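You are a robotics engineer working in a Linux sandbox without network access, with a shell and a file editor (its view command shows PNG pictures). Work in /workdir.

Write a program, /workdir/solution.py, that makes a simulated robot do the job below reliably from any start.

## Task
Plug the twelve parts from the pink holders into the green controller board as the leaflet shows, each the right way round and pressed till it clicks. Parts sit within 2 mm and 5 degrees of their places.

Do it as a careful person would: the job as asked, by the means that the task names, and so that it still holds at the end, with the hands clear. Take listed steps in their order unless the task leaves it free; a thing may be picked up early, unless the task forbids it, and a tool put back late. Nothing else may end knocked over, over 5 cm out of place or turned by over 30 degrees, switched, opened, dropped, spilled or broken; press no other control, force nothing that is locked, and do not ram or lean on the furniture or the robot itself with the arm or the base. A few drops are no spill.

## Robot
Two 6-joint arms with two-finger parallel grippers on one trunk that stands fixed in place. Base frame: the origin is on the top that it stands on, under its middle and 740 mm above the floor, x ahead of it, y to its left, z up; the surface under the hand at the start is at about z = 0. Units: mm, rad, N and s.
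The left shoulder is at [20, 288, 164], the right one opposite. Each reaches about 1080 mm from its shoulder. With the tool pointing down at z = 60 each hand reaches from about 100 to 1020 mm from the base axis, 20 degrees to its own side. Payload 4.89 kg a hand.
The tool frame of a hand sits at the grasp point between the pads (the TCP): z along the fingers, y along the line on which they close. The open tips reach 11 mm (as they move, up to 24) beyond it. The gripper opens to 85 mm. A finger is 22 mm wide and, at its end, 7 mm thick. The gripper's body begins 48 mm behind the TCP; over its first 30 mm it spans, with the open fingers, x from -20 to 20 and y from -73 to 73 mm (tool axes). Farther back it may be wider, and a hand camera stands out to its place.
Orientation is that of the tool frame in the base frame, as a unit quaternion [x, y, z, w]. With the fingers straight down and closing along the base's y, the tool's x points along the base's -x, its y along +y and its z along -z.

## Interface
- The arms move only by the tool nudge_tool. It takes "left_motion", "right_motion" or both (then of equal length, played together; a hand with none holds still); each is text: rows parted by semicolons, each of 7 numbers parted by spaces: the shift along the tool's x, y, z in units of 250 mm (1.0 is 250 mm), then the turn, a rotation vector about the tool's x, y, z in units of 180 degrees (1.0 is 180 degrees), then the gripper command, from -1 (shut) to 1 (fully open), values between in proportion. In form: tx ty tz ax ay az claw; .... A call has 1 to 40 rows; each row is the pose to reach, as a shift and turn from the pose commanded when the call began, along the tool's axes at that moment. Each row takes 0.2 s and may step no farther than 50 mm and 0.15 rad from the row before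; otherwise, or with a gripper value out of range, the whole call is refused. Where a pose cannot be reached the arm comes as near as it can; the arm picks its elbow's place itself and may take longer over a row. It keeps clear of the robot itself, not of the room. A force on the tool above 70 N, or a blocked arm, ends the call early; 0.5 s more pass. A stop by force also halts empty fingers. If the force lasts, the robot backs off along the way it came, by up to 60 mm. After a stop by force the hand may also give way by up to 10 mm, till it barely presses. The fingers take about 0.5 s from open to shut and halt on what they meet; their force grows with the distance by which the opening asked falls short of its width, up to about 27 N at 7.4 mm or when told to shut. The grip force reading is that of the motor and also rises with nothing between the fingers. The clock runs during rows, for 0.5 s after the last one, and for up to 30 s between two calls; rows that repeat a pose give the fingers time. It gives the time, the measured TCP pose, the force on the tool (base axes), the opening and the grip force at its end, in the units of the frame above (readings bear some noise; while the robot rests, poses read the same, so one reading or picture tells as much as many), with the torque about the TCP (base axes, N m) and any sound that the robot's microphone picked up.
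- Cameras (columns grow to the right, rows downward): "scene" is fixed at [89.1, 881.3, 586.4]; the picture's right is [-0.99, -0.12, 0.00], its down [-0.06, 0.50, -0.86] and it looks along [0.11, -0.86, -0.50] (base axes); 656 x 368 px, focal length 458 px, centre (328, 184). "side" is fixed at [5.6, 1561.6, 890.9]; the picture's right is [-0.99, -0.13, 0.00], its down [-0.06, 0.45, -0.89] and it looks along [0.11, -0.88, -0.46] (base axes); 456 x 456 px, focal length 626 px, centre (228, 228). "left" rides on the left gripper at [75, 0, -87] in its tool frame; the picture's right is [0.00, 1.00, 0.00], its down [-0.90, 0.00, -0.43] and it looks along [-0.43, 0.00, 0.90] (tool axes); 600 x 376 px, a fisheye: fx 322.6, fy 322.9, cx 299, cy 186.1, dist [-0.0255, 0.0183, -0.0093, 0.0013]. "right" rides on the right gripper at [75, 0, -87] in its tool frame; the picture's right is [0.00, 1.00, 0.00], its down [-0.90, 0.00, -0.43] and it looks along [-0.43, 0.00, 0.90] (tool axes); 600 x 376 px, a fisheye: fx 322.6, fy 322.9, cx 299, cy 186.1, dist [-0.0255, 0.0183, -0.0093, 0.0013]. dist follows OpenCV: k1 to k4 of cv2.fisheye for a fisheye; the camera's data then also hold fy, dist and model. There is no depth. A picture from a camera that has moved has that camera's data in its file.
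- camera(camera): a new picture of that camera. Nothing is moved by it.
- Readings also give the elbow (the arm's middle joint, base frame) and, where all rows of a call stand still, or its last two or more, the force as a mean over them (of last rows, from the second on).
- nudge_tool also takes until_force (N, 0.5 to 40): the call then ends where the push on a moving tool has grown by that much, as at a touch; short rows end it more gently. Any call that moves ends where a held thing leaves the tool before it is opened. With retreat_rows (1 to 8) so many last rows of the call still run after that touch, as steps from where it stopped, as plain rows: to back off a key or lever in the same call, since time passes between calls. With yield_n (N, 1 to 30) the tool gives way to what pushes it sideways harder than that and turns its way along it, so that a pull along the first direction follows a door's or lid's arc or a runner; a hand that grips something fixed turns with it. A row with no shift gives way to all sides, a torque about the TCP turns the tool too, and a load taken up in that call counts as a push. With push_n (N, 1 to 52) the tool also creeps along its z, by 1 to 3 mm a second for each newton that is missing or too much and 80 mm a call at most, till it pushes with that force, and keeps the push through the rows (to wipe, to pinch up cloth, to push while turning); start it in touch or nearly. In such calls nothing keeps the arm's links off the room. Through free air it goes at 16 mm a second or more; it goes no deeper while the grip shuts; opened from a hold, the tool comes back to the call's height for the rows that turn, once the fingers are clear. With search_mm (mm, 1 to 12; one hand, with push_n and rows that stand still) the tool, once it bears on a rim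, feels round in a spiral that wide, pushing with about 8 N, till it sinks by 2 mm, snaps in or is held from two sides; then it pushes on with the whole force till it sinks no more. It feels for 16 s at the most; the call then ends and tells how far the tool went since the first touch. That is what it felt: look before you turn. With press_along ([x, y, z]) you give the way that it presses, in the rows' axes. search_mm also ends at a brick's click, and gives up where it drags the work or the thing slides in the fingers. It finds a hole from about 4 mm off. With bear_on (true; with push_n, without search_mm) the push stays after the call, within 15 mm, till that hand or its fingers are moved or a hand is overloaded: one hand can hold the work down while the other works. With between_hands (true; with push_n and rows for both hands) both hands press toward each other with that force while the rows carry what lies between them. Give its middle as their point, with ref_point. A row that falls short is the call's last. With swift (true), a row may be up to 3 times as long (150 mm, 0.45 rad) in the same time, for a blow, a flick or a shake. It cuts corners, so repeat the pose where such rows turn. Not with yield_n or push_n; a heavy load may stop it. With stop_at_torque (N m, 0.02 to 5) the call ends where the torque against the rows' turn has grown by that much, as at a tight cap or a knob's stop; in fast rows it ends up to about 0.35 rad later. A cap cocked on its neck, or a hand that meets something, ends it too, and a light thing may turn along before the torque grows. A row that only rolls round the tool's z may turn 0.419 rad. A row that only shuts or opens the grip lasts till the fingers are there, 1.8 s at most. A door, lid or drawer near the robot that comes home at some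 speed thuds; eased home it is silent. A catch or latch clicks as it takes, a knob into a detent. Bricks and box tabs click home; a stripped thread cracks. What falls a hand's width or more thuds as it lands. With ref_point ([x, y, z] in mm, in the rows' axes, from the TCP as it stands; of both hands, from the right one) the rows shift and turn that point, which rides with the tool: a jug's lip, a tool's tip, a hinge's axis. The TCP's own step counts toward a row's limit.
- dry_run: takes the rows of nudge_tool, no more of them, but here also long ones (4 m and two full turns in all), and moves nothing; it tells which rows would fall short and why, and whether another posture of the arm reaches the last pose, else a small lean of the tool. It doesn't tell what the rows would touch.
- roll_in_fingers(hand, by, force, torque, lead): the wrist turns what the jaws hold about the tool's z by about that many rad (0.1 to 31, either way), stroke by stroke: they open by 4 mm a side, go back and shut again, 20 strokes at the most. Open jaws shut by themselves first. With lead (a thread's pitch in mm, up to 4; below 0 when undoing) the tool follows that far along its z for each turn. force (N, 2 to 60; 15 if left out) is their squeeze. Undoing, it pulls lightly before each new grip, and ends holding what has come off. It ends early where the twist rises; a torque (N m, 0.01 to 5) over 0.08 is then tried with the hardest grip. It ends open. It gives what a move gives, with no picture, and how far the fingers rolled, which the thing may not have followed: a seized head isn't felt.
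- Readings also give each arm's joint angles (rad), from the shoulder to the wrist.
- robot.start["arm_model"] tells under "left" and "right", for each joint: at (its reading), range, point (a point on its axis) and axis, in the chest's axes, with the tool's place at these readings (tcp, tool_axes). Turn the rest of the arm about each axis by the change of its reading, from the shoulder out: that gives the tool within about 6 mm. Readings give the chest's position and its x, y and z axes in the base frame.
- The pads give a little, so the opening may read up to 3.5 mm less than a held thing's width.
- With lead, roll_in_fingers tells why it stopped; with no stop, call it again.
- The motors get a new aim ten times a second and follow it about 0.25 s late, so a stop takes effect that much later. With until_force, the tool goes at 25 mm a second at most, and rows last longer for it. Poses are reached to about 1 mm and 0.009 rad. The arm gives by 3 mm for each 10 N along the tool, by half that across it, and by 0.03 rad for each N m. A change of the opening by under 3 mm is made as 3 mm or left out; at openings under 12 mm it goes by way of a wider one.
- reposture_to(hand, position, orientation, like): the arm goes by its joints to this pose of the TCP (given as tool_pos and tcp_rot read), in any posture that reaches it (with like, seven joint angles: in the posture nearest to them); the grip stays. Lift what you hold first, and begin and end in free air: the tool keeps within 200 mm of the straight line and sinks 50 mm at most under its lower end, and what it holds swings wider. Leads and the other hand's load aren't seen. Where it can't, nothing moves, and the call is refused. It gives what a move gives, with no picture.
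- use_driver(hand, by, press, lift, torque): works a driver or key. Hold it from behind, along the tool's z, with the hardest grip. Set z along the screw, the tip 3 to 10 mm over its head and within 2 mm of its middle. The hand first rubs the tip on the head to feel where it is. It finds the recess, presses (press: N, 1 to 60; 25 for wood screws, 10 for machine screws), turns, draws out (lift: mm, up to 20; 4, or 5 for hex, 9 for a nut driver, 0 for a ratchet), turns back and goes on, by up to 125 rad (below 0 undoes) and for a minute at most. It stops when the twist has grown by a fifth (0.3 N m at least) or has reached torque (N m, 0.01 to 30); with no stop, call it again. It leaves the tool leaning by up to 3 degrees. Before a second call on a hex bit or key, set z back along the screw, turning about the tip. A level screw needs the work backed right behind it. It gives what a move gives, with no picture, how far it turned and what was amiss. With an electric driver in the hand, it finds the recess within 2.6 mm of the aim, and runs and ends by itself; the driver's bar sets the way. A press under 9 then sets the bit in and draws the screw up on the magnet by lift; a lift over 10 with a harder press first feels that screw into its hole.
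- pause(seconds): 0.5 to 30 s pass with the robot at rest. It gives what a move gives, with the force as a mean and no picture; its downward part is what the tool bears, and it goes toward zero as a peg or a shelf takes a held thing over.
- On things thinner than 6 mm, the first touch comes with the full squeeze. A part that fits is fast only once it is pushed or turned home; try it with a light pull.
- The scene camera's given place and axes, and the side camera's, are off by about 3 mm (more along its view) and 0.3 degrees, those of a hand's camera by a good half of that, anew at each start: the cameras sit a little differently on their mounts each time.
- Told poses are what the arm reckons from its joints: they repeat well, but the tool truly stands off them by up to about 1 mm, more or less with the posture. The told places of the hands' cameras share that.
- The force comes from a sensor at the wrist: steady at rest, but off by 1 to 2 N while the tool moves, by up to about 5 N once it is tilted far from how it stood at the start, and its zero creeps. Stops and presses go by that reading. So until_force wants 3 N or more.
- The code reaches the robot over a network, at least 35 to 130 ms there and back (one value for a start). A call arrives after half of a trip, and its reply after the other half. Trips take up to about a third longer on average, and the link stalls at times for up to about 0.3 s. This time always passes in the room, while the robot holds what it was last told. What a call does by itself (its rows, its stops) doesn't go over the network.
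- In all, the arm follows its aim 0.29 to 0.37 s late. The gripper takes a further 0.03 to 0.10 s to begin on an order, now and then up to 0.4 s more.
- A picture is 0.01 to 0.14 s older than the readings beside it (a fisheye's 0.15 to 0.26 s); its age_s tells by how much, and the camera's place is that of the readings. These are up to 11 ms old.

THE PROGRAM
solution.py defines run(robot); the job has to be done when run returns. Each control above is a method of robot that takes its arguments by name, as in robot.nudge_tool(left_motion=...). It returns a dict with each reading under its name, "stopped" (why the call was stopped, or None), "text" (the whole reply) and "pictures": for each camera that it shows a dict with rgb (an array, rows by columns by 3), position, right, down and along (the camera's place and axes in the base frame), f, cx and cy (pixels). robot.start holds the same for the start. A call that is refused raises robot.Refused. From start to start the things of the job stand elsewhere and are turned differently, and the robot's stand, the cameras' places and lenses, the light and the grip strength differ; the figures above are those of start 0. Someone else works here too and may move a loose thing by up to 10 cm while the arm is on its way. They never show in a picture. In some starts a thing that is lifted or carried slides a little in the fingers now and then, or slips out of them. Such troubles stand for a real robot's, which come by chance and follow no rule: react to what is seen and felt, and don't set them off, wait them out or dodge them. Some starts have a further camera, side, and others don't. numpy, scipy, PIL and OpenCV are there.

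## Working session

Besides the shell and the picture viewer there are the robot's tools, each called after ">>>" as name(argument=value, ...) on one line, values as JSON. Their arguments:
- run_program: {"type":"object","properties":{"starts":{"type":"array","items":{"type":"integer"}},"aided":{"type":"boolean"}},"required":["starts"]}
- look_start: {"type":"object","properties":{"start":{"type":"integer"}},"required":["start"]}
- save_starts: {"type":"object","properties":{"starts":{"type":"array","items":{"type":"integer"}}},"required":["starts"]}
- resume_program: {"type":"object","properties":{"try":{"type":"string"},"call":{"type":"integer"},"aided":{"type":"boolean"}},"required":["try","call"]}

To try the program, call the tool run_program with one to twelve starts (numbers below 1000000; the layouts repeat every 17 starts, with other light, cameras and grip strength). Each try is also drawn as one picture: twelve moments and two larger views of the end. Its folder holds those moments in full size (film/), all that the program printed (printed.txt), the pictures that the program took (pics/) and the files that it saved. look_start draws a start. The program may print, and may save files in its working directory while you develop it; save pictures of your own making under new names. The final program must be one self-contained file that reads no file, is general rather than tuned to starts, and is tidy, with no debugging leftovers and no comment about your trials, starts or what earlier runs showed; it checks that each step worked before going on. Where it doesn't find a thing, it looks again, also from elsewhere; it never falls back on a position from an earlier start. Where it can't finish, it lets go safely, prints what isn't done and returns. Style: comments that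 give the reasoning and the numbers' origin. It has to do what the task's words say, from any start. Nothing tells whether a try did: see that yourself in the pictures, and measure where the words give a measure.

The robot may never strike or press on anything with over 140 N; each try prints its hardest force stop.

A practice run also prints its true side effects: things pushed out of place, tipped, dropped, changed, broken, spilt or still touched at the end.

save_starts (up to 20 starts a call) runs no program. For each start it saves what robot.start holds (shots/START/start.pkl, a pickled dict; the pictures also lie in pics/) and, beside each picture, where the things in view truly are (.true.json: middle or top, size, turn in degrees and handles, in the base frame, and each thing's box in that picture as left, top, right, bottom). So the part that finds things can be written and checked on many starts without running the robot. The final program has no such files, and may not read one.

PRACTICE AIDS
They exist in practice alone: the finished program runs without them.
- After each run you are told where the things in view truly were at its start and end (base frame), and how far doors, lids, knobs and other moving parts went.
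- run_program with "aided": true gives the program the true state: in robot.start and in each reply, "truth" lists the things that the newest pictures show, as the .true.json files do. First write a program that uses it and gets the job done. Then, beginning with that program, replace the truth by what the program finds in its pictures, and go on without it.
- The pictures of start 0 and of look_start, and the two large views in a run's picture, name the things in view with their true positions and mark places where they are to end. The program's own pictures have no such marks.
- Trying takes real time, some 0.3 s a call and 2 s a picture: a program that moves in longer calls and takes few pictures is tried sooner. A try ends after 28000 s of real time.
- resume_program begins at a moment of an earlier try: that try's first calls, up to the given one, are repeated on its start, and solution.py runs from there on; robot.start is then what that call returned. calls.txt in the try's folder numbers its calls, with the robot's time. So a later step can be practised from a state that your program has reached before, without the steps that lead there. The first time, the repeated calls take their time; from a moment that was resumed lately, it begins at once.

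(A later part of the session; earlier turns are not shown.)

```bash
cd /workdir; python3 -c "
import cv2, numpy as np, scipy, PIL
print(cv2.__version__, np.__version__, scipy.__version__, PIL.__version__)
import json
for s in range(17):
    t=json.load(open(f'shots/{s}/pics/000_scene.true.json'))
    print('==',s, [k for k in t if k!='things'])
    for th in t['things']:
        print('  ',th['name'],th['centre'],th['size'],th['yaw'],th['tilt'],th['foot_top_z'],{k:v for k,v in th.items() if k not in ('name','centre','size','yaw','tilt','foot_top_z','box')})
"; python3 -c "import numba"; python3 -c "import torch"; which gcc g++ cc clang; python3 -c "import matplotlib"; python3 -c "import sklearn"
```

```text
4.12.0 2.3.5 1.16.1 12.3.0
== 0 ['time_s']
   processor module [334.0, 376.0, 8.0] [34.0, 30.0, 16.0] -174.0 0 [0.0, 16.0] {}
   display module [209.0, -319.0, 20.0] [38.0, 26.0, 20.0] 59.0 0 [10.0, 30.0] {}
   buzzer [215.0, -405.0, 10.0] [24.0, 24.0, 20.0] -5.0 0 [0.0, 21.0] {}
   motor driver [269.0, 373.0, 11.0] [22.0, 28.0, 24.0] -63.0 90 [0.0, 22.0] {}
   speed knob [375.0, -39.0, 9.0] [22.0, 22.0, 17.0] 118.0 0 [0.0, 17.0] {}
   motor driver [195.0, -134.0, 12.0] [22.0, 28.0, 24.0] 77.0 0 [0.0, 24.0] {}
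   terminal block [145.0, 23.0, 11.0] [24.0, 15.0, 22.0] 123.0 0 [0.0, 22.0] {}
   fuse [369.0, 156.0, 13.0] [29.0, 9.0, 27.0] -177.0 0 [0.0, 27.0] {}
   relay [130.0, -201.0, 24.0] [29.0, 17.0, 28.0] -113.0 0 [10.0, 39.0] {}
   terminal block [368.0, 48.0, 11.0] [24.0, 15.0, 22.0] 24.0 0 [0.0, 22.0] {}
   controller leaflet [525.0, 47.0, 133.0] [420.0, 193.0, 265.0] -96.0 0 [0.0, 265.0] {}
   module holder [245.0, 260.0, 8.0] [170.0, 125.0, 16.0] -90.0 0 [0.0, 16.0] {}
== 1 ['time_s']
   radio card [260.0, 50.0, 12.0] [20.0, 32.0, 19.0] 179.0 12 [-1.0, 25.0] {}
   processor module [501.0, 150.0, 8.0] [34.0, 30.0, 16.0] 115.0 0 [0.0, 16.0] {}
   display module [261.0, -235.0, 13.0] [38.0, 26.0, 20.0] 151.0 18 [-1.0, 26.0] {}
   buzzer [145.0, -76.0, 12.0] [24.0, 24.0, 20.0] 77.0 91 [-4.0, 28.0] {}
   motor driver [365.0, 65.0, 12.0] [22.0, 28.0, 24.0] 108.0 63 [-3.0, 28.0] {}
   tilt sensor [111.0, -45.0, 8.0] [22.0, 22.0, 16.0] -112.0 0 [0.0, 16.0] {}
   speed knob [388.0, -265.0, 9.0] [22.0, 22.0, 17.0] 108.0 0 [0.0, 17.0] {}
   motor driver [165.0, -144.0, 12.0] [22.0, 28.0, 24.0] 129.0 0 [0.0, 24.0] {}
   terminal block [145.0, 217.0, 11.0] [24.0, 15.0, 22.0] -119.0 0 [0.0, 22.0] {}
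   fuse [181.0, 311.0, 13.0] [29.0, 9.0, 27.0] 46.0 0 [0.0, 27.0] {}
   relay [201.0, -394.0, 14.0] [29.0, 17.0, 28.0] 179.0 0 [0.0, 29.0] {}
   terminal block [299.0, -512.0, 11.0] [24.0, 15.0, 22.0] 84.0 0 [0.0, 22.0] {}
   controller leaflet [543.0, -160.0, 133.0] [420.0, 193.0, 265.0] -96.0 0 [0.0, 265.0] {}
   module holder [295.0, 160.0, 8.0] [170.0, 125.0, 16.0] -90.0 0 [0.0, 16.0] {}
   roller [378.0, 380.0, 22.0] [22.0, 22.0, 44.0] 0.0 90 [9.0, 36.0] {}
   roller [332.0, 380.0, 22.0] [22.0, 22.0, 44.0] 0.0 90 [9.0, 36.0] {}
== 2 ['time_s']
   radio card [328.0, -335.0, 10.0] [20.0, 32.0, 19.0] -91.0 90 [0.0, 20.0] {}
   processor module [105.0, -196.0, 8.0] [34.0, 30.0, 16.0] 177.0 0 [0.0, 16.0] {}
   display module [176.0, -867.0, 10.0] [38.0, 26.0, 20.0] 88.0 0 [0.0, 20.0] {}
   buzzer [97.0, -783.0, 12.0] [24.0, 24.0, 20.0] -173.0 91 [-4.0, 28.0] {}
   motor driver [177.0, -282.0, 12.0] [22.0, 28.0, 24.0] 1.0 0 [0.0, 24.0] {}
   tilt sensor [57.0, -272.0, 8.0] [22.0, 22.0, 16.0] 92.0 0 [0.0, 16.0] {}
   speed knob [190.0, -615.0, 9.0] [22.0, 22.0, 17.0] -111.0 0 [0.0, 17.0] {}
   motor driver [388.0, -857.0, 12.0] [22.0, 28.0, 24.0] 80.0 0 [0.0, 24.0] {}
   terminal block [173.0, -495.0, 11.0] [24.0, 15.0, 22.0] 61.0 0 [0.0, 22.0] {}
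   fuse [490.0, -327.0, 13.0] [29.0, 9.0, 27.0] -68.0 0 [0.0, 27.0] {}
   relay [250.0, -713.0, 24.0] [29.0, 17.0, 28.0] 131.0 0 [10.0, 39.0] {}
   terminal block [339.0, -635.0, 12.0] [24.0, 15.0, 22.0] -100.0 90 [0.0, 24.0] {}
   roller [378.0, -20.0, 22.0] [22.0, 22.0, 44.0] 0.0 90 [9.0, 36.0] {}
   roller [332.0, -20.0, 22.0] [22.0, 22.0, 44.0] 0.0 90 [9.0, 36.0] {}
   roller [378.0, 40.0, 22.0] [22.0, 22.0, 44.0] 0.0 90 [9.0, 36.0] {}
   module holder [295.0, -740.0, 8.0] [170.0, 125.0, 16.0] -90.0 0 [0.0, 16.0] {}
== 3 ['time_s']
   radio card [162.0, 241.0, 10.0] [20.0, 32.0, 19.0] 79.0 0 [0.0, 19.0] {}
   processor module [401.0, 179.0, 8.0] [34.0, 30.0, 16.0] 79.0 0 [0.0, 16.0] {}
   display module [421.0, -341.0, 10.0] [38.0, 26.0, 20.0] 177.0 0 [0.0, 20.0] {}
   buzzer [304.0, -332.0, 20.0] [24.0, 24.0, 20.0] 11.0 0 [10.0, 31.0] {}
   motor driver [160.0, -90.0, 12.0] [22.0, 28.0, 24.0] 9.0 0 [0.0, 24.0] {}
   tilt sensor [406.0, 261.0, 8.0] [22.0, 22.0, 16.0] -166.0 0 [0.0, 16.0] {}
   speed knob [115.0, -89.0, 9.0] [22.0, 22.0, 17.0] 107.0 0 [0.0, 17.0] {}
   motor driver [97.0, -145.0, 12.0] [22.0, 28.0, 24.0] -180.0 0 [0.0, 24.0] {}
   terminal block [161.0, 103.0, 11.0] [24.0, 15.0, 22.0] -4.0 0 [0.0, 22.0] {}
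   fuse [107.0, 121.0, 13.0] [29.0, 9.0, 27.0] 20.0 0 [0.0, 27.0] {}
   relay [408.0, -487.0, 14.0] [29.0, 17.0, 28.0] 115.0 0 [0.0, 29.0] {}
   terminal block [273.0, -236.0, 8.0] [24.0, 15.0, 22.0] -172.0 90 [0.0, 15.0] {}
   controller leaflet [581.0, -5.0, 133.0] [420.0, 193.0, 265.0] -100.0 0 [0.0, 265.0] {}
   module holder [295.0, 160.0, 8.0] [170.0, 125.0, 16.0] -90.0 0 [0.0, 16.0] {}
   roller [378.0, 380.0, 22.0] [22.0, 22.0, 44.0] 0.0 90 [9.0, 36.0] {}
   module holder [278.0, -351.0, 8.0] [170.0, 125.0, 16.0] -93.0 0 [0.0, 16.0] {}
== 4 ['time_s']
   radio card [192.0, 146.0, 10.0] [20.0, 32.0, 19.0] -26.0 0 [0.0, 19.0] {}
   processor module [434.0, 101.0, 8.0] [34.0, 30.0, 16.0] 137.0 0 [0.0, 16.0] {}
   display module [402.0, -286.0, 10.0] [38.0, 26.0, 20.0] 180.0 0 [0.0, 20.0] {}
   buzzer [147.0, -151.0, 10.0] [24.0, 24.0, 20.0] 45.0 0 [0.0, 21.0] {}
   motor driver [159.0, 25.0, 12.0] [22.0, 28.0, 24.0] 138.0 0 [0.0, 24.0] {}
   tilt sensor [259.0, 290.0, 8.0] [22.0, 22.0, 16.0] -45.0 0 [0.0, 16.0] {}
   speed knob [75.0, -128.0, 9.0] [22.0, 22.0, 17.0] -108.0 0 [0.0, 17.0] {}
   motor driver [237.0, -463.0, 12.0] [22.0, 28.0, 24.0] 38.0 0 [0.0, 24.0] {}
   terminal block [408.0, -113.0, 11.0] [24.0, 15.0, 22.0] 132.0 0 [0.0, 22.0] {}
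   fuse [340.0, 272.0, 5.0] [29.0, 9.0, 27.0] 1.0 90 [0.0, 9.0] {}
   relay [182.0, -30.0, 14.0] [29.0, 17.0, 28.0] 45.0 0 [0.0, 29.0] {}
   terminal block [174.0, -365.0, 11.0] [24.0, 15.0, 22.0] -37.0 0 [0.0, 22.0] {}
   controller leaflet [571.0, -189.0, 133.0] [420.0, 193.0, 265.0] -99.0 0 [0.0, 265.0] {}
   roller [378.0, 380.0, 22.0] [22.0, 22.0, 44.0] 0.0 90 [9.0, 36.0] {}
   roller [332.0, 380.0, 22.0] [22.0, 22.0, 44.0] 0.0 90 [9.0, 36.0] {}
   roller [378.0, 440.0, 22.0] [22.0, 22.0, 44.0] 0.0 90 [9.0, 36.0] {}
== 5 ['time_s']
   radio card [259.0, 400.0, 10.0] [20.0, 32.0, 19.0] -93.0 90 [0.0, 20.0] {}
   display module [408.0, -152.0, 10.0] [38.0, 26.0, 20.0] -38.0 0 [0.0, 20.0] {}
   buzzer [400.0, -198.0, 12.0] [24.0, 24.0, 20.0] -29.0 91 [-4.0, 28.0] {}
   motor driver [358.0, 297.0, 12.0] [22.0, 28.0, 24.0] -63.0 0 [0.0, 24.0] {}
   tilt sensor [392.0, 205.0, 8.0] [22.0, 22.0, 16.0] -43.0 0 [0.0, 16.0] {}
   speed knob [344.0, -368.0, 9.0] [22.0, 22.0, 17.0] -30.0 0 [0.0, 17.0] {}
   motor driver [383.0, -274.0, 11.0] [22.0, 28.0, 24.0] -32.0 90 [0.0, 22.0] {}
   terminal block [182.0, 312.0, 21.0] [24.0, 15.0, 22.0] 20.0 0 [10.0, 32.0] {}
   fuse [300.0, 348.0, 23.0] [29.0, 9.0, 27.0] -147.0 0 [10.0, 37.0] {}
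   relay [429.0, 70.0, 14.0] [29.0, 17.0, 28.0] -169.0 0 [0.0, 29.0] {}
   terminal block [138.0, -173.0, 11.0] [24.0, 15.0, 22.0] 96.0 0 [0.0, 22.0] {}
   controller leaflet [584.0, 32.0, 133.0] [420.0, 193.0, 265.0] -97.0 0 [0.0, 265.0] {}
   roller [378.0, 480.0, 22.0] [22.0, 22.0, 44.0] 0.0 90 [9.0, 36.0] {}
   module holder [291.0, -233.0, 8.0] [170.0, 125.0, 16.0] -92.0 0 [0.0, 16.0] {}
   roller [332.0, 480.0, 22.0] [22.0, 22.0, 44.0] 0.0 90 [9.0, 36.0] {}
   roller [378.0, 540.0, 22.0] [22.0, 22.0, 44.0] 0.0 90 [9.0, 36.0] {}
== 6 ['time_s']
   radio card [223.0, 89.0, 20.0] [20.0, 32.0, 19.0] 56.0 0 [10.0, 29.0] {}
   processor module [470.0, 96.0, 8.0] [34.0, 30.0, 16.0] -162.0 0 [0.0, 16.0] {}
   display module [138.0, -561.0, 10.0] [38.0, 26.0, 20.0] -105.0 0 [0.0, 20.0] {}
   buzzer [261.0, -562.0, 10.0] [24.0, 24.0, 20.0] -164.0 0 [0.0, 21.0] {}
   motor driver [118.0, 210.0, 12.0] [22.0, 28.0, 24.0] -68.0 0 [0.0, 24.0] {}
   tilt sensor [396.0, 92.0, 8.0] [22.0, 22.0, 16.0] 18.0 0 [0.0, 16.0] {}
   speed knob [415.0, -366.0, 9.0] [22.0, 22.0, 17.0] 57.0 0 [0.0, 17.0] {}
   motor driver [191.0, -95.0, 12.0] [22.0, 28.0, 24.0] -82.0 0 [0.0, 24.0] {}
   terminal block [399.0, 15.0, 11.0] [24.0, 15.0, 22.0] -171.0 0 [0.0, 22.0] {}
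   fuse [173.0, -37.0, 13.0] [29.0, 9.0, 27.0] 4.0 0 [0.0, 27.0] {}
   relay [133.0, -202.0, 14.0] [29.0, 17.0, 28.0] 46.0 0 [0.0, 29.0] {}
   terminal block [86.0, -287.0, 11.0] [24.0, 15.0, 22.0] -21.0 0 [0.0, 22.0] {}
   controller leaflet [576.0, -150.0, 133.0] [420.0, 193.0, 265.0] -90.0 0 [0.0, 265.0] {}
   module holder [282.0, 68.0, 8.0] [170.0, 125.0, 16.0] -88.0 0 [0.0, 16.0] {}
   module holder [295.0, -440.0, 8.0] [170.0, 125.0, 16.0] -90.0 0 [0.0, 16.0] {}
   roller [378.0, 280.0, 22.0] [22.0, 22.0, 44.0] 0.0 90 [9.0, 36.0] {}
== 7 ['time_s']
   radio card [240.0, 298.0, 10.0] [20.0, 32.0, 19.0] -130.0 0 [0.0, 19.0] {}
   processor module [188.0, -101.0, 8.0] [34.0, 30.0, 16.0] -7.0 0 [0.0, 16.0] {}
   display module [349.0, -241.0, 13.0] [38.0, 26.0, 20.0] 177.0 63 [-3.0, 29.0] {}
   buzzer [197.0, -240.0, 12.0] [24.0, 24.0, 20.0] -112.0 91 [-4.0, 28.0] {}
   motor driver [152.0, 216.0, 12.0] [22.0, 28.0, 24.0] -163.0 0 [0.0, 24.0] {}
   tilt sensor [401.0, 66.0, 8.0] [22.0, 22.0, 16.0] 58.0 0 [0.0, 16.0] {}
   speed knob [436.0, -61.0, 9.0] [22.0, 22.0, 17.0] -54.0 0 [0.0, 17.0] {}
   motor driver [425.0, -268.0, 12.0] [22.0, 28.0, 24.0] -71.0 0 [0.0, 24.0] {}
   terminal block [171.0, 291.0, 11.0] [24.0, 15.0, 22.0] -161.0 0 [0.0, 22.0] {}
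   fuse [401.0, 136.0, 13.0] [29.0, 9.0, 27.0] -75.0 0 [0.0, 27.0] {}
   relay [397.0, -425.0, 9.0] [29.0, 17.0, 28.0] -121.0 90 [0.0, 17.0] {}
   terminal block [305.0, -480.0, 11.0] [24.0, 15.0, 22.0] -26.0 0 [0.0, 22.0] {}
   controller leaflet [581.0, -22.0, 133.0] [420.0, 193.0, 265.0] -87.0 0 [0.0, 265.0] {}
   omni wheel leaflet [604.0, 620.0, 133.0] [420.0, 193.0, 265.0] -90.0 0 [0.0, 265.0] {}
   module holder [295.0, -340.0, 8.0] [170.0, 125.0, 16.0] -90.0 0 [0.0, 16.0] {}
   roller [378.0, 380.0, 22.0] [22.0, 22.0, 44.0] 0.0 90 [9.0, 36.0] {}
== 8 ['time_s']
   radio card [289.0, 99.0, 12.0] [20.0, 32.0, 19.0] -171.0 14 [-1.0, 26.0] {}
   processor module [168.0, 342.0, 8.0] [34.0, 30.0, 16.0] -37.0 0 [0.0, 16.0] {}
   display module [378.0, -346.0, 10.0] [38.0, 26.0, 20.0] -60.0 0 [0.0, 20.0] {}
   buzzer [144.0, -120.0, 12.0] [24.0, 24.0, 20.0] -34.0 91 [-4.0, 28.0] {}
   motor driver [47.0, 114.0, 12.0] [22.0, 28.0, 24.0] 62.0 0 [0.0, 24.0] {}
   tilt sensor [57.0, 210.0, 8.0] [22.0, 22.0, 16.0] 26.0 0 [0.0, 16.0] {}
   speed knob [365.0, -13.0, 9.0] [22.0, 22.0, 17.0] -176.0 0 [0.0, 17.0] {}
   motor driver [243.0, -231.0, 22.0] [22.0, 28.0, 24.0] -43.0 0 [10.0, 34.0] {}
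   terminal block [123.0, 102.0, 11.0] [24.0, 15.0, 22.0] 152.0 0 [0.0, 22.0] {}
   fuse [134.0, -38.0, 13.0] [29.0, 9.0, 27.0] -149.0 0 [0.0, 27.0] {}
   relay [319.0, -437.0, 14.0] [29.0, 17.0, 28.0] 51.0 0 [0.0, 29.0] {}
   terminal block [321.0, -203.0, 8.0] [24.0, 15.0, 22.0] 23.0 90 [0.0, 15.0] {}
   controller leaflet [516.0, -85.0, 133.0] [420.0, 193.0, 265.0] -88.0 0 [0.0, 265.0] {}
   module holder [245.0, -290.0, 8.0] [170.0, 125.0, 16.0] -90.0 0 [0.0, 16.0] {}
   module holder [245.0, 210.0, 8.0] [170.0, 125.0, 16.0] -90.0 0 [0.0, 16.0] {}
== 9 ['time_s']
   radio card [301.0, 103.0, 13.0] [20.0, 32.0, 19.0] -161.0 52 [-4.0, 30.0] {}
   processor module [463.0, 267.0, 8.0] [34.0, 30.0, 16.0] -107.0 0 [0.0, 16.0] {}
   display module [266.0, -457.0, 10.0] [38.0, 26.0, 20.0] 79.0 0 [0.0, 20.0] {}
   buzzer [143.0, -130.0, 10.0] [24.0, 24.0, 20.0] -96.0 0 [0.0, 21.0] {}
   motor driver [131.0, 18.0, 12.0] [22.0, 28.0, 24.0] -107.0 0 [0.0, 24.0] {}
   tilt sensor [210.0, 102.0, 8.0] [22.0, 22.0, 16.0] 91.0 0 [0.0, 16.0] {}
   speed knob [330.0, -187.0, 9.0] [22.0, 22.0, 17.0] -170.0 0 [0.0, 17.0] {}
   motor driver [358.0, -251.0, 12.0] [22.0, 28.0, 24.0] -36.0 0 [0.0, 24.0] {}
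   terminal block [355.0, 129.0, 11.0] [24.0, 15.0, 22.0] 87.0 0 [0.0, 22.0] {}
   fuse [63.0, 195.0, 13.0] [29.0, 9.0, 27.0] 64.0 0 [0.0, 27.0] {}
   relay [71.0, -302.0, 14.0] [29.0, 17.0, 28.0] 138.0 0 [0.0, 29.0] {}
   terminal block [115.0, -71.0, 11.0] [24.0, 15.0, 22.0] 79.0 0 [0.0, 22.0] {}
   controller leaflet [523.0, -6.0, 133.0] [420.0, 193.0, 265.0] -100.0 0 [0.0, 265.0] {}
   module holder [245.0, -290.0, 8.0] [170.0, 125.0, 16.0] -90.0 0 [0.0, 16.0] {}
== 10 ['time_s']
   radio card [368.0, 169.0, 10.0] [20.0, 32.0, 19.0] 75.0 90 [0.0, 20.0] {}
   processor module [98.0, 96.0, 8.0] [34.0, 30.0, 16.0] 150.0 0 [0.0, 16.0] {}
   display module [435.0, -242.0, 10.0] [38.0, 26.0, 20.0] -58.0 0 [0.0, 20.0] {}
   buzzer [185.0, -119.0, 10.0] [24.0, 24.0, 20.0] -91.0 0 [0.0, 21.0] {}
   motor driver [230.0, 183.0, 22.0] [22.0, 28.0, 24.0] -43.0 0 [10.0, 34.0] {}
   tilt sensor [163.0, 20.0, 8.0] [22.0, 22.0, 16.0] -149.0 0 [0.0, 16.0] {}
   speed knob [145.0, -264.0, 9.0] [22.0, 22.0, 17.0] -175.0 0 [0.0, 17.0] {}
   motor driver [200.0, -276.0, 12.0] [22.0, 28.0, 24.0] -166.0 0 [0.0, 24.0] {}
   terminal block [164.0, -52.0, 11.0] [24.0, 15.0, 22.0] 13.0 0 [0.0, 22.0] {}
   fuse [383.0, 307.0, 13.0] [29.0, 9.0, 27.0] 173.0 0 [0.0, 27.0] {}
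   relay [433.0, -148.0, 14.0] [29.0, 17.0, 28.0] 36.0 0 [0.0, 29.0] {}
   terminal block [195.0, 41.0, 8.0] [24.0, 15.0, 22.0] -101.0 90 [0.0, 15.0] {}
   controller leaflet [532.0, 118.0, 133.0] [420.0, 193.0, 265.0] -96.0 0 [0.0, 265.0] {}
   module holder [295.0, -240.0, 8.0] [170.0, 125.0, 16.0] -90.0 0 [0.0, 16.0] {}
   module holder [288.0, 264.0, 8.0] [170.0, 125.0, 16.0] -95.0 0 [0.0, 16.0] {}
   roller [378.0, 480.0, 22.0] [22.0, 22.0, 44.0] 0.0 90 [9.0, 36.0] {}
== 11 ['time_s']
   radio card [189.0, 292.0, 20.0] [20.0, 32.0, 19.0] -88.0 0 [10.0, 29.0] {}
   processor module [220.0, 207.0, 10.0] [34.0, 30.0, 16.0] 164.0 11 [-1.0, 21.0] {}
   display module [372.0, -120.0, 10.0] [38.0, 26.0, 20.0] -135.0 0 [0.0, 20.0] {}
   buzzer [274.0, -334.0, 10.0] [24.0, 24.0, 20.0] -15.0 0 [0.0, 21.0] {}
   motor driver [401.0, 272.0, 12.0] [22.0, 28.0, 24.0] -91.0 0 [0.0, 24.0] {}
   tilt sensor [80.0, 263.0, 8.0] [22.0, 22.0, 16.0] 144.0 0 [0.0, 16.0] {}
   speed knob [130.0, -285.0, 9.0] [22.0, 22.0, 17.0] 57.0 0 [0.0, 17.0] {}
   motor driver [360.0, 24.0, 12.0] [22.0, 28.0, 24.0] -172.0 0 [0.0, 24.0] {}
   terminal block [103.0, 162.0, 11.0] [24.0, 15.0, 22.0] 136.0 0 [0.0, 22.0] {}
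   fuse [364.0, 222.0, 13.0] [29.0, 9.0, 27.0] -155.0 0 [0.0, 27.0] {}
   relay [215.0, -318.0, 14.0] [29.0, 17.0, 28.0] -112.0 0 [0.0, 29.0] {}
   terminal block [152.0, 27.0, 8.0] [24.0, 15.0, 22.0] 106.0 90 [0.0, 15.0] {}
   controller leaflet [540.0, 15.0, 133.0] [420.0, 193.0, 265.0] -82.0 0 [0.0, 265.0] {}
   module holder [245.0, -190.0, 8.0] [170.0, 125.0, 16.0] -90.0 0 [0.0, 16.0] {}
== 12 ['time_s']
   radio card [143.0, 290.0, 10.0] [20.0, 32.0, 19.0] -122.0 0 [0.0, 19.0] {}
   processor module [392.0, 361.0, 8.0] [34.0, 30.0, 16.0] -158.0 0 [0.0, 16.0] {}
   display module [179.0, -70.0, 10.0] [38.0, 26.0, 20.0] -176.0 0 [0.0, 20.0] {}
   buzzer [194.0, -2.0, 12.0] [24.0, 24.0, 20.0] -73.0 91 [-2.0, 26.0] {}
   motor driver [382.0, 195.0, 12.0] [22.0, 28.0, 24.0] 3.0 0 [0.0, 24.0] {}
   tilt sensor [171.0, 374.0, 8.0] [22.0, 22.0, 16.0] 90.0 0 [0.0, 16.0] {}
   speed knob [285.0, -201.0, 19.0] [22.0, 22.0, 17.0] -175.0 0 [10.0, 27.0] {}
   motor driver [428.0, -215.0, 12.0] [22.0, 28.0, 24.0] -126.0 0 [0.0, 24.0] {}
   terminal block [427.0, 109.0, 11.0] [24.0, 15.0, 22.0] 41.0 0 [0.0, 22.0] {}
   fuse [201.0, 92.0, 5.0] [29.0, 9.0, 27.0] -34.0 90 [0.0, 9.0] {}
   relay [275.0, -282.0, 24.0] [29.0, 17.0, 28.0] 179.0 0 [10.0, 39.0] {}
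   terminal block [146.0, -264.0, 11.0] [24.0, 15.0, 22.0] 139.0 0 [0.0, 22.0] {}
   controller leaflet [586.0, 83.0, 133.0] [420.0, 193.0, 265.0] -85.0 0 [0.0, 265.0] {}
   roller [378.0, 480.0, 22.0] [22.0, 22.0, 44.0] 0.0 90 [9.0, 36.0] {}
   omni wheel leaflet [604.0, 720.0, 133.0] [420.0, 193.0, 265.0] -90.0 0 [0.0, 265.0] {}
   roller [378.0, 540.0, 22.0] [22.0, 22.0, 44.0] 0.0 90 [9.0, 36.0] {}
== 13 ['time_s']
   radio card [375.0, 289.0, 10.0] [20.0, 32.0, 19.0] -86.0 0 [0.0, 19.0] {}
   processor module [304.0, 339.0, 8.0] [34.0, 30.0, 16.0] 172.0 0 [0.0, 16.0] {}
   display module [247.0, -351.0, 20.0] [38.0, 26.0, 20.0] 77.0 0 [10.0, 30.0] {}
   buzzer [264.0, -437.0, 10.0] [24.0, 24.0, 20.0] 19.0 0 [0.0, 21.0] {}
   motor driver [248.0, 352.0, 12.0] [22.0, 28.0, 24.0] -40.0 0 [0.0, 24.0] {}
   tilt sensor [130.0, 104.0, 8.0] [22.0, 22.0, 16.0] 49.0 0 [0.0, 16.0] {}
   speed knob [90.0, -229.0, 9.0] [22.0, 22.0, 17.0] 33.0 0 [0.0, 17.0] {}
   motor driver [364.0, -241.0, 12.0] [22.0, 28.0, 24.0] -178.0 0 [0.0, 24.0] {}
   terminal block [71.0, 129.0, 11.0] [24.0, 15.0, 22.0] -117.0 0 [0.0, 22.0] {}
   fuse [377.0, 143.0, 13.0] [29.0, 9.0, 27.0] -119.0 0 [0.0, 27.0] {}
   relay [151.0, -174.0, 14.0] [29.0, 17.0, 28.0] 61.0 0 [0.0, 29.0] {}
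   terminal block [379.0, -317.0, 11.0] [24.0, 15.0, 22.0] 27.0 0 [0.0, 22.0] {}
   controller leaflet [538.0, 31.0, 133.0] [420.0, 193.0, 265.0] -100.0 0 [0.0, 265.0] {}
== 14 ['time_s']
   radio card [214.0, -68.0, 10.0] [20.0, 32.0, 19.0] 0.0 0 [0.0, 19.0] {}
   processor module [74.0, 231.0, 8.0] [34.0, 30.0, 16.0] 164.0 0 [0.0, 16.0] {}
   display module [123.0, -131.0, 10.0] [38.0, 26.0, 20.0] 27.0 0 [0.0, 20.0] {}
   buzzer [195.0, -284.0, 10.0] [24.0, 24.0, 20.0] -117.0 180 [0.0, 21.0] {}
   motor driver [335.0, -233.0, 15.0] [22.0, 28.0, 24.0] 146.0 63 [-3.0, 33.0] {}
   tilt sensor [417.0, 72.0, 8.0] [22.0, 22.0, 16.0] 37.0 0 [0.0, 16.0] {}
   speed knob [241.0, -374.0, 19.0] [22.0, 22.0, 17.0] 13.0 0 [10.0, 27.0] {}
   motor driver [231.0, -484.0, 12.0] [22.0, 28.0, 24.0] 121.0 0 [0.0, 24.0] {}
   terminal block [436.0, -17.0, 11.0] [24.0, 15.0, 22.0] 174.0 180 [0.0, 22.0] {}
   fuse [389.0, 237.0, 13.0] [29.0, 9.0, 27.0] -125.0 0 [0.0, 27.0] {}
   relay [392.0, -322.0, 14.0] [29.0, 17.0, 28.0] -78.0 0 [0.0, 29.0] {}
   terminal block [163.0, 48.0, 11.0] [24.0, 15.0, 22.0] -1.0 0 [0.0, 22.0] {}
   controller leaflet [570.0, -167.0, 133.0] [420.0, 193.0, 265.0] -89.0 0 [0.0, 265.0] {}
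   module holder [295.0, -340.0, 8.0] [170.0, 125.0, 16.0] -90.0 0 [0.0, 16.0] {}
   module holder [295.0, 160.0, 8.0] [170.0, 125.0, 16.0] -90.0 0 [0.0, 16.0] {}
== 15 ['time_s']
   radio card [255.0, 390.0, 10.0] [20.0, 32.0, 19.0] -129.0 0 [0.0, 19.0] {}
   processor module [118.0, 67.0, 8.0] [34.0, 30.0, 16.0] -33.0 0 [0.0, 16.0] {}
   display module [75.0, -135.0, 10.0] [38.0, 26.0, 20.0] -25.0 0 [0.0, 20.0] {}
   buzzer [349.0, -270.0, 20.0] [24.0, 24.0, 20.0] 179.0 0 [10.0, 31.0] {}
   motor driver [420.0, 25.0, 12.0] [22.0, 28.0, 24.0] 28.0 0 [0.0, 24.0] {}
   tilt sensor [387.0, 221.0, 8.0] [22.0, 22.0, 16.0] 82.0 0 [0.0, 16.0] {}
   speed knob [164.0, -109.0, 9.0] [22.0, 22.0, 17.0] 142.0 0 [0.0, 17.0] {}
   motor driver [424.0, -23.0, 12.0] [22.0, 28.0, 24.0] -57.0 0 [0.0, 24.0] {}
   terminal block [439.0, 181.0, 11.0] [24.0, 15.0, 22.0] 8.0 0 [0.0, 22.0] {}
   fuse [150.0, 4.0, 13.0] [29.0, 9.0, 27.0] -148.0 0 [0.0, 27.0] {}
   relay [445.0, -243.0, 9.0] [29.0, 17.0, 28.0] -74.0 90 [0.0, 17.0] {}
   terminal block [173.0, -245.0, 11.0] [24.0, 15.0, 22.0] 111.0 0 [0.0, 22.0] {}
   controller leaflet [588.0, 87.0, 133.0] [420.0, 193.0, 265.0] -86.0 0 [0.0, 265.0] {}
   module holder [295.0, 260.0, 8.0] [170.0, 125.0, 16.0] -90.0 0 [0.0, 16.0] {}
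   roller [378.0, 480.0, 22.0] [22.0, 22.0, 44.0] 0.0 90 [9.0, 36.0] {}
   module holder [343.0, -230.0, 8.0] [170.0, 125.0, 16.0] -96.0 0 [0.0, 16.0] {}
== 16 ['time_s']
   radio card [413.0, -63.0, 10.0] [20.0, 32.0, 19.0] 69.0 0 [0.0, 19.0] {}
   processor module [319.0, 106.0, 12.0] [34.0, 30.0, 16.0] 178.0 28 [-2.0, 27.0] {}
   display module [180.0, -3.0, 10.0] [38.0, 26.0, 20.0] -12.0 0 [0.0, 20.0] {}
   buzzer [439.0, -277.0, 12.0] [24.0, 24.0, 20.0] 109.0 91 [-4.0, 28.0] {}
   motor driver [169.0, 307.0, 12.0] [22.0, 28.0, 24.0] -92.0 0 [0.0, 24.0] {}
   tilt sensor [413.0, 220.0, 8.0] [22.0, 22.0, 16.0] 23.0 0 [0.0, 16.0] {}
   speed knob [427.0, -121.0, 11.0] [22.0, 22.0, 17.0] -93.0 90 [-4.0, 26.0] {}
   motor driver [279.0, -352.0, 22.0] [22.0, 28.0, 24.0] -91.0 0 [10.0, 34.0] {}
   terminal block [250.0, 131.0, 21.0] [24.0, 15.0, 22.0] 32.0 0 [10.0, 32.0] {}
   fuse [265.0, 345.0, 13.0] [29.0, 9.0, 27.0] 147.0 0 [0.0, 27.0] {}
   relay [167.0, -129.0, 14.0] [29.0, 17.0, 28.0] 40.0 0 [0.0, 29.0] {}
   terminal block [140.0, -190.0, 11.0] [24.0, 15.0, 22.0] 94.0 0 [0.0, 22.0] {}
   controller leaflet [563.0, -5.0, 133.0] [420.0, 193.0, 265.0] -94.0 0 [0.0, 265.0] {}
   module holder [285.0, -331.0, 8.0] [170.0, 125.0, 16.0] -86.0 0 [0.0, 16.0] {}
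   roller [378.0, 430.0, 22.0] [22.0, 22.0, 44.0] 0.0 90 [9.0, 36.0] {}
   roller [332.0, 430.0, 22.0] [22.0, 22.0, 44.0] 0.0 90 [9.0, 36.0] {}Traceback (most recent call last):
  File "<string>", line 1, in <module>
    import numba
ModuleNotFoundError: No module named 'numba'
Traceback (most recent call last):
  File "<string>", line 1, in <module>
    import torch
ModuleNotFoundError: No module named 'torch'
which: no gcc in (/usr/local/sbin:/usr/local/bin:/usr/sbin:/usr/bin:/sbin:/bin)
which: no g++ in (/usr/local/sbin:/usr/local/bin:/usr/sbin:/usr/bin:/sbin:/bin)
which: no cc in (/usr/local/sbin:/usr/local/bin:/usr/sbin:/usr/bin:/sbin:/bin)
which: no clang in (/usr/local/sbin:/usr/local/bin:/usr/sbin:/usr/bin:/sbin:/bin)
Traceback (most recent call last):
  File "<string>", line 1, in <module>
    import matplotlib
ModuleNotFoundError: No module named 'matplotlib'
Traceback (most recent call last):
  File "<string>", line 1, in <module>
    import sklearn
ModuleNotFoundError: No module named 'sklearn'
```

```bash
cd /workdir; mkdir -p v; python3 -c "
import cv2, numpy as np
ims=[]
for s in range(17):
    im=cv2.imread(f'shots/{s}/pics/000_scene.png'); print(s,im.shape)
    im=cv2.resize(im,(656,368))
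    cv2.putText(im,str(s),(5,25),0,1,(0,0,255),2)
    ims.append(im)
ims.append(ims[0]*0)
cv2.imwrite('v/a.png',np.vstack([np.hstack(ims[i*3:i*3+3]) for i in range(3)]))
cv2.imwrite('v/b.png',np.vstack([np.hstack(ims[i*3:i*3+3]) for i in range(3,6)]))
"
```

```text
0 (368, 656, 3)
1 (368, 656, 3)
2 (368, 656, 3)
3 (368, 656, 3)
4 (368, 656, 3)
5 (368, 656, 3)
6 (368, 656, 3)
7 (368, 656, 3)
8 (368, 656, 3)
9 (368, 656, 3)
10 (368, 656, 3)
11 (368, 656, 3)
12 (368, 656, 3)
13 (368, 656, 3)
14 (368, 656, 3)
15 (368, 656, 3)
16 (368, 656, 3)
```

View /workdir/v/a.png

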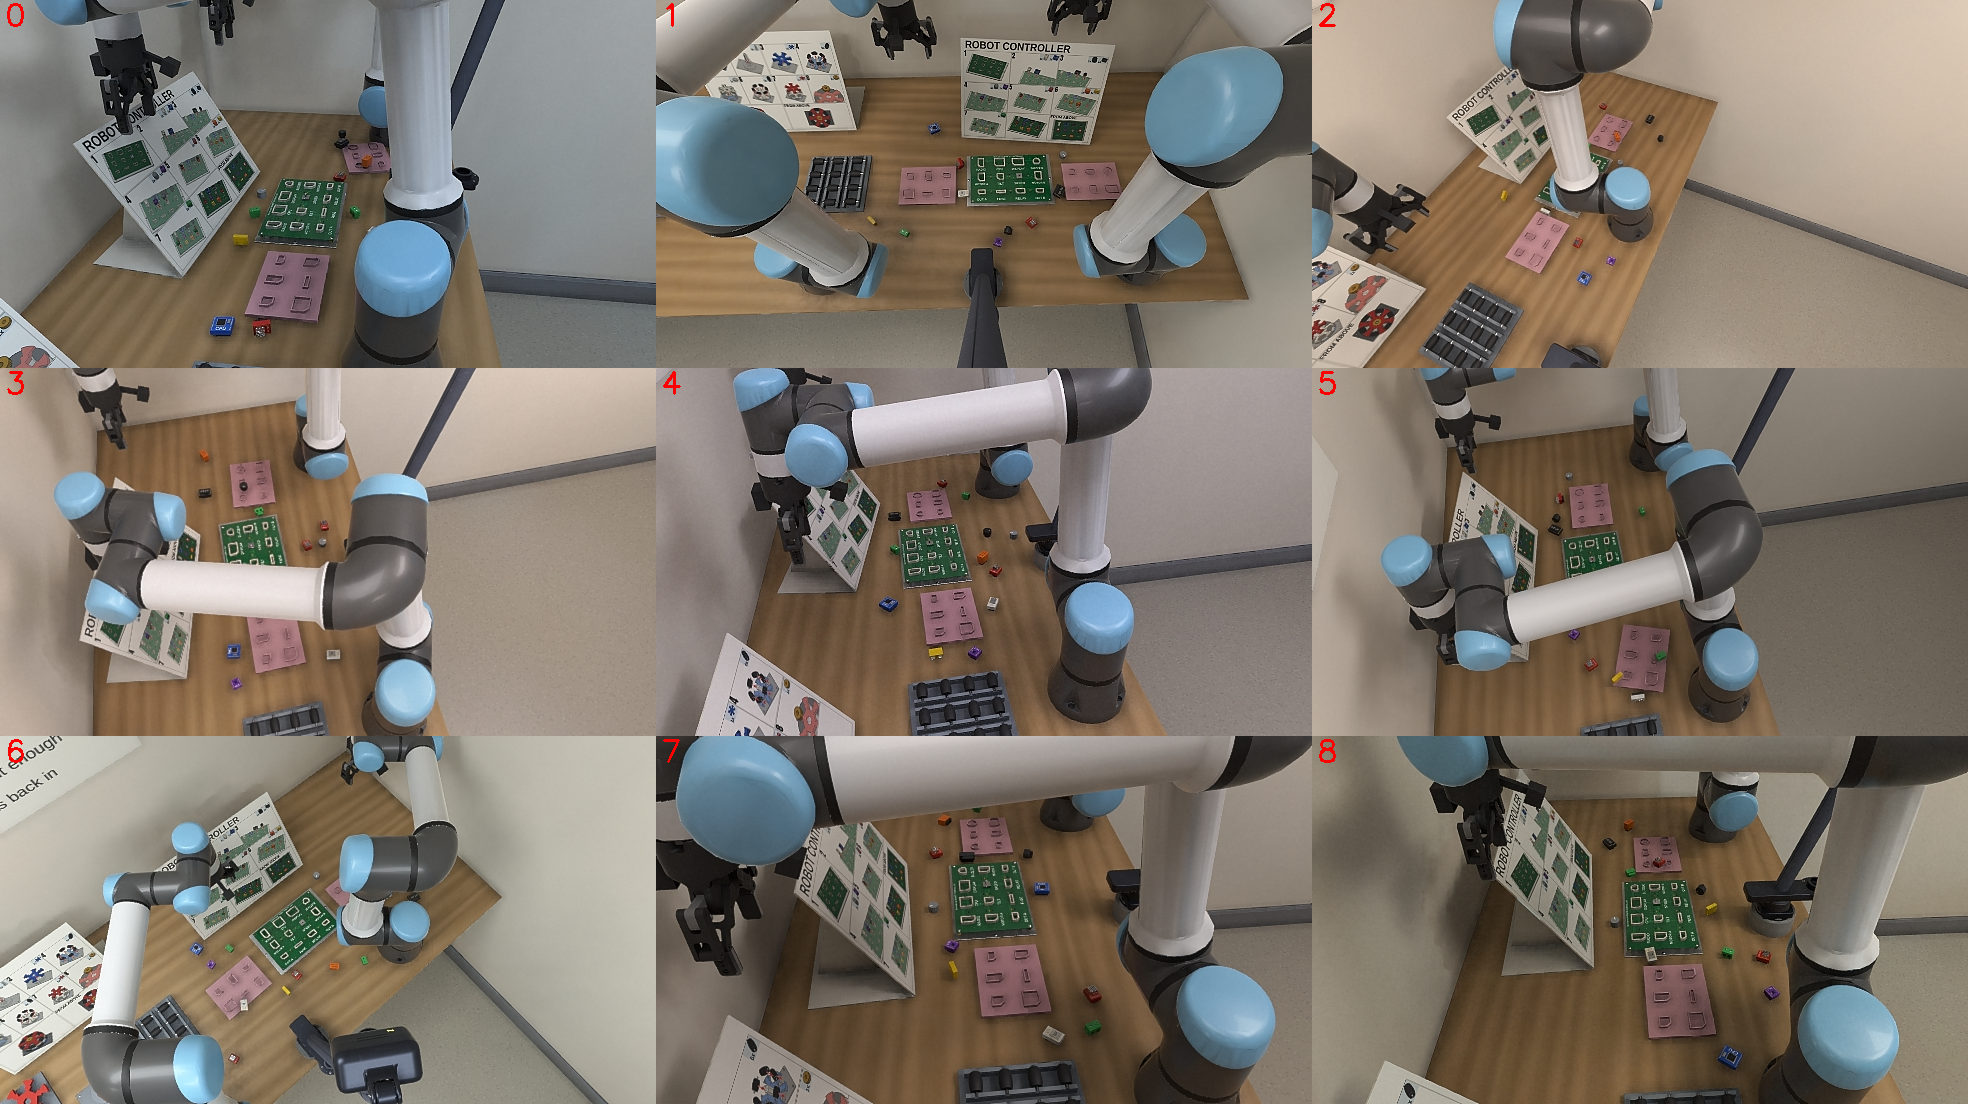

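View /workdir/v/b.png

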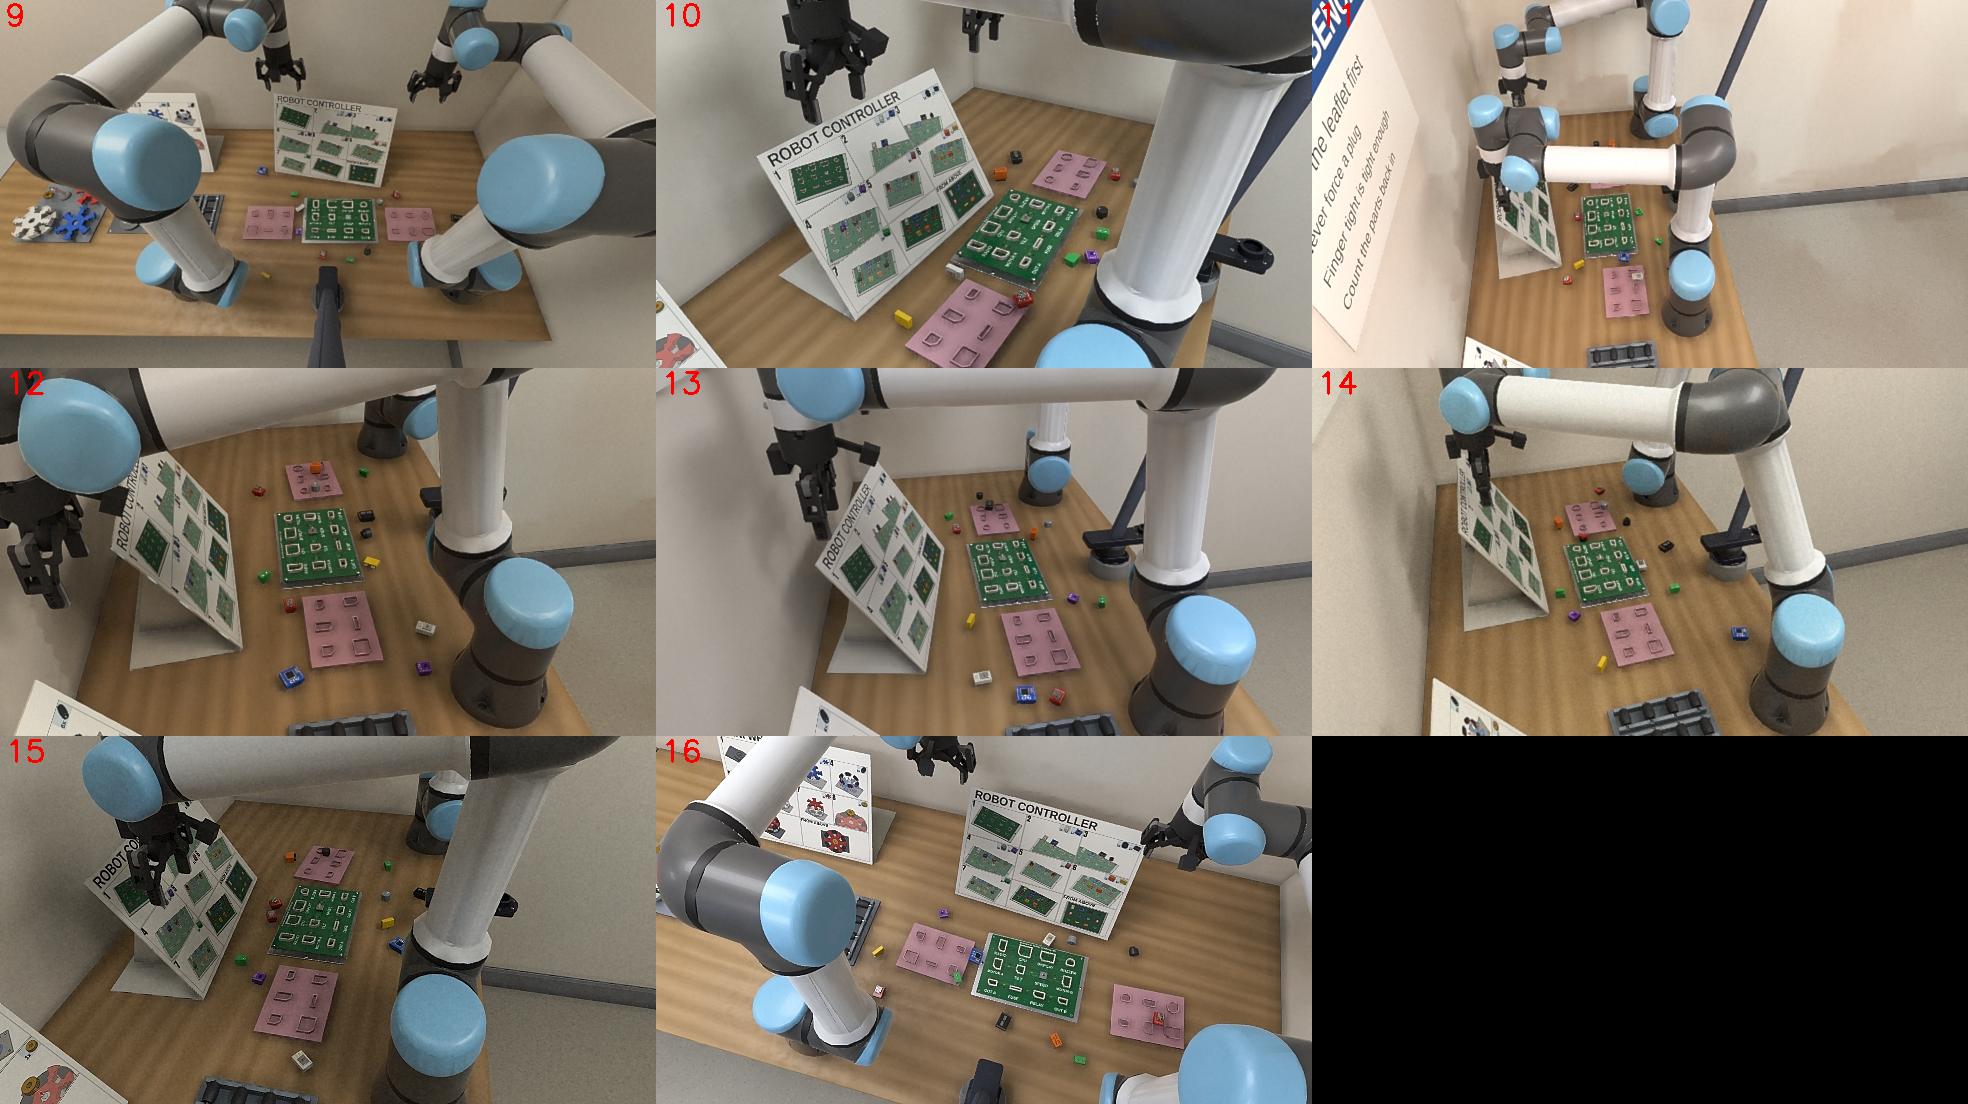

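>>> look_start(start=1)

```text
time_s: 0.0
left_tool_pos: [534.3, 171.2, 288.2]
left_tcp_rot: [0.0, 1.0, -0.001, 0.001]
left_force: [0.0, 0.0, 0.0]
left_wrist_torque: [0.0, 0.0, 0.0]
left_finger_gap: 85.2
left_grasp_force: 0.1
left_joint angles: [0.23, 0.073, 0.0, 1.646, 1.719, 1.571, 0.23]
left_elbow: [88.0, 406.1, 588.1]
right_tool_pos: [594.3, -251.7, 301.1]
right_tcp_rot: [0.0, 1.0, 0.0, 0.0]
right_force: [0.0, 0.0, 0.0]
right_wrist_torque: [0.0, 0.0, 0.0]
right_finger_gap: 85.2
right_grasp_force: 0.2
right_joint angles: [0.063, 0.127, 0.0, 1.552, 1.679, 1.571, 0.063]
right_elbow: [114.1, -410.0, 586.0]
chest position: [0.1, 0.2, 164.0]
chest axes: [[1.0, 0.0, 0.0], [0.0, 1.0, 0.0], [0.0, 0.0, 1.0]]
head pan, tilt: [-0.028, 1.129]
pictures: runs/002_start1/pics/000_scene.png, runs/002_start1/pics/000_right.png, runs/002_start1/pics/000_left.png, runs/002_start1/pics/000_side.png
```

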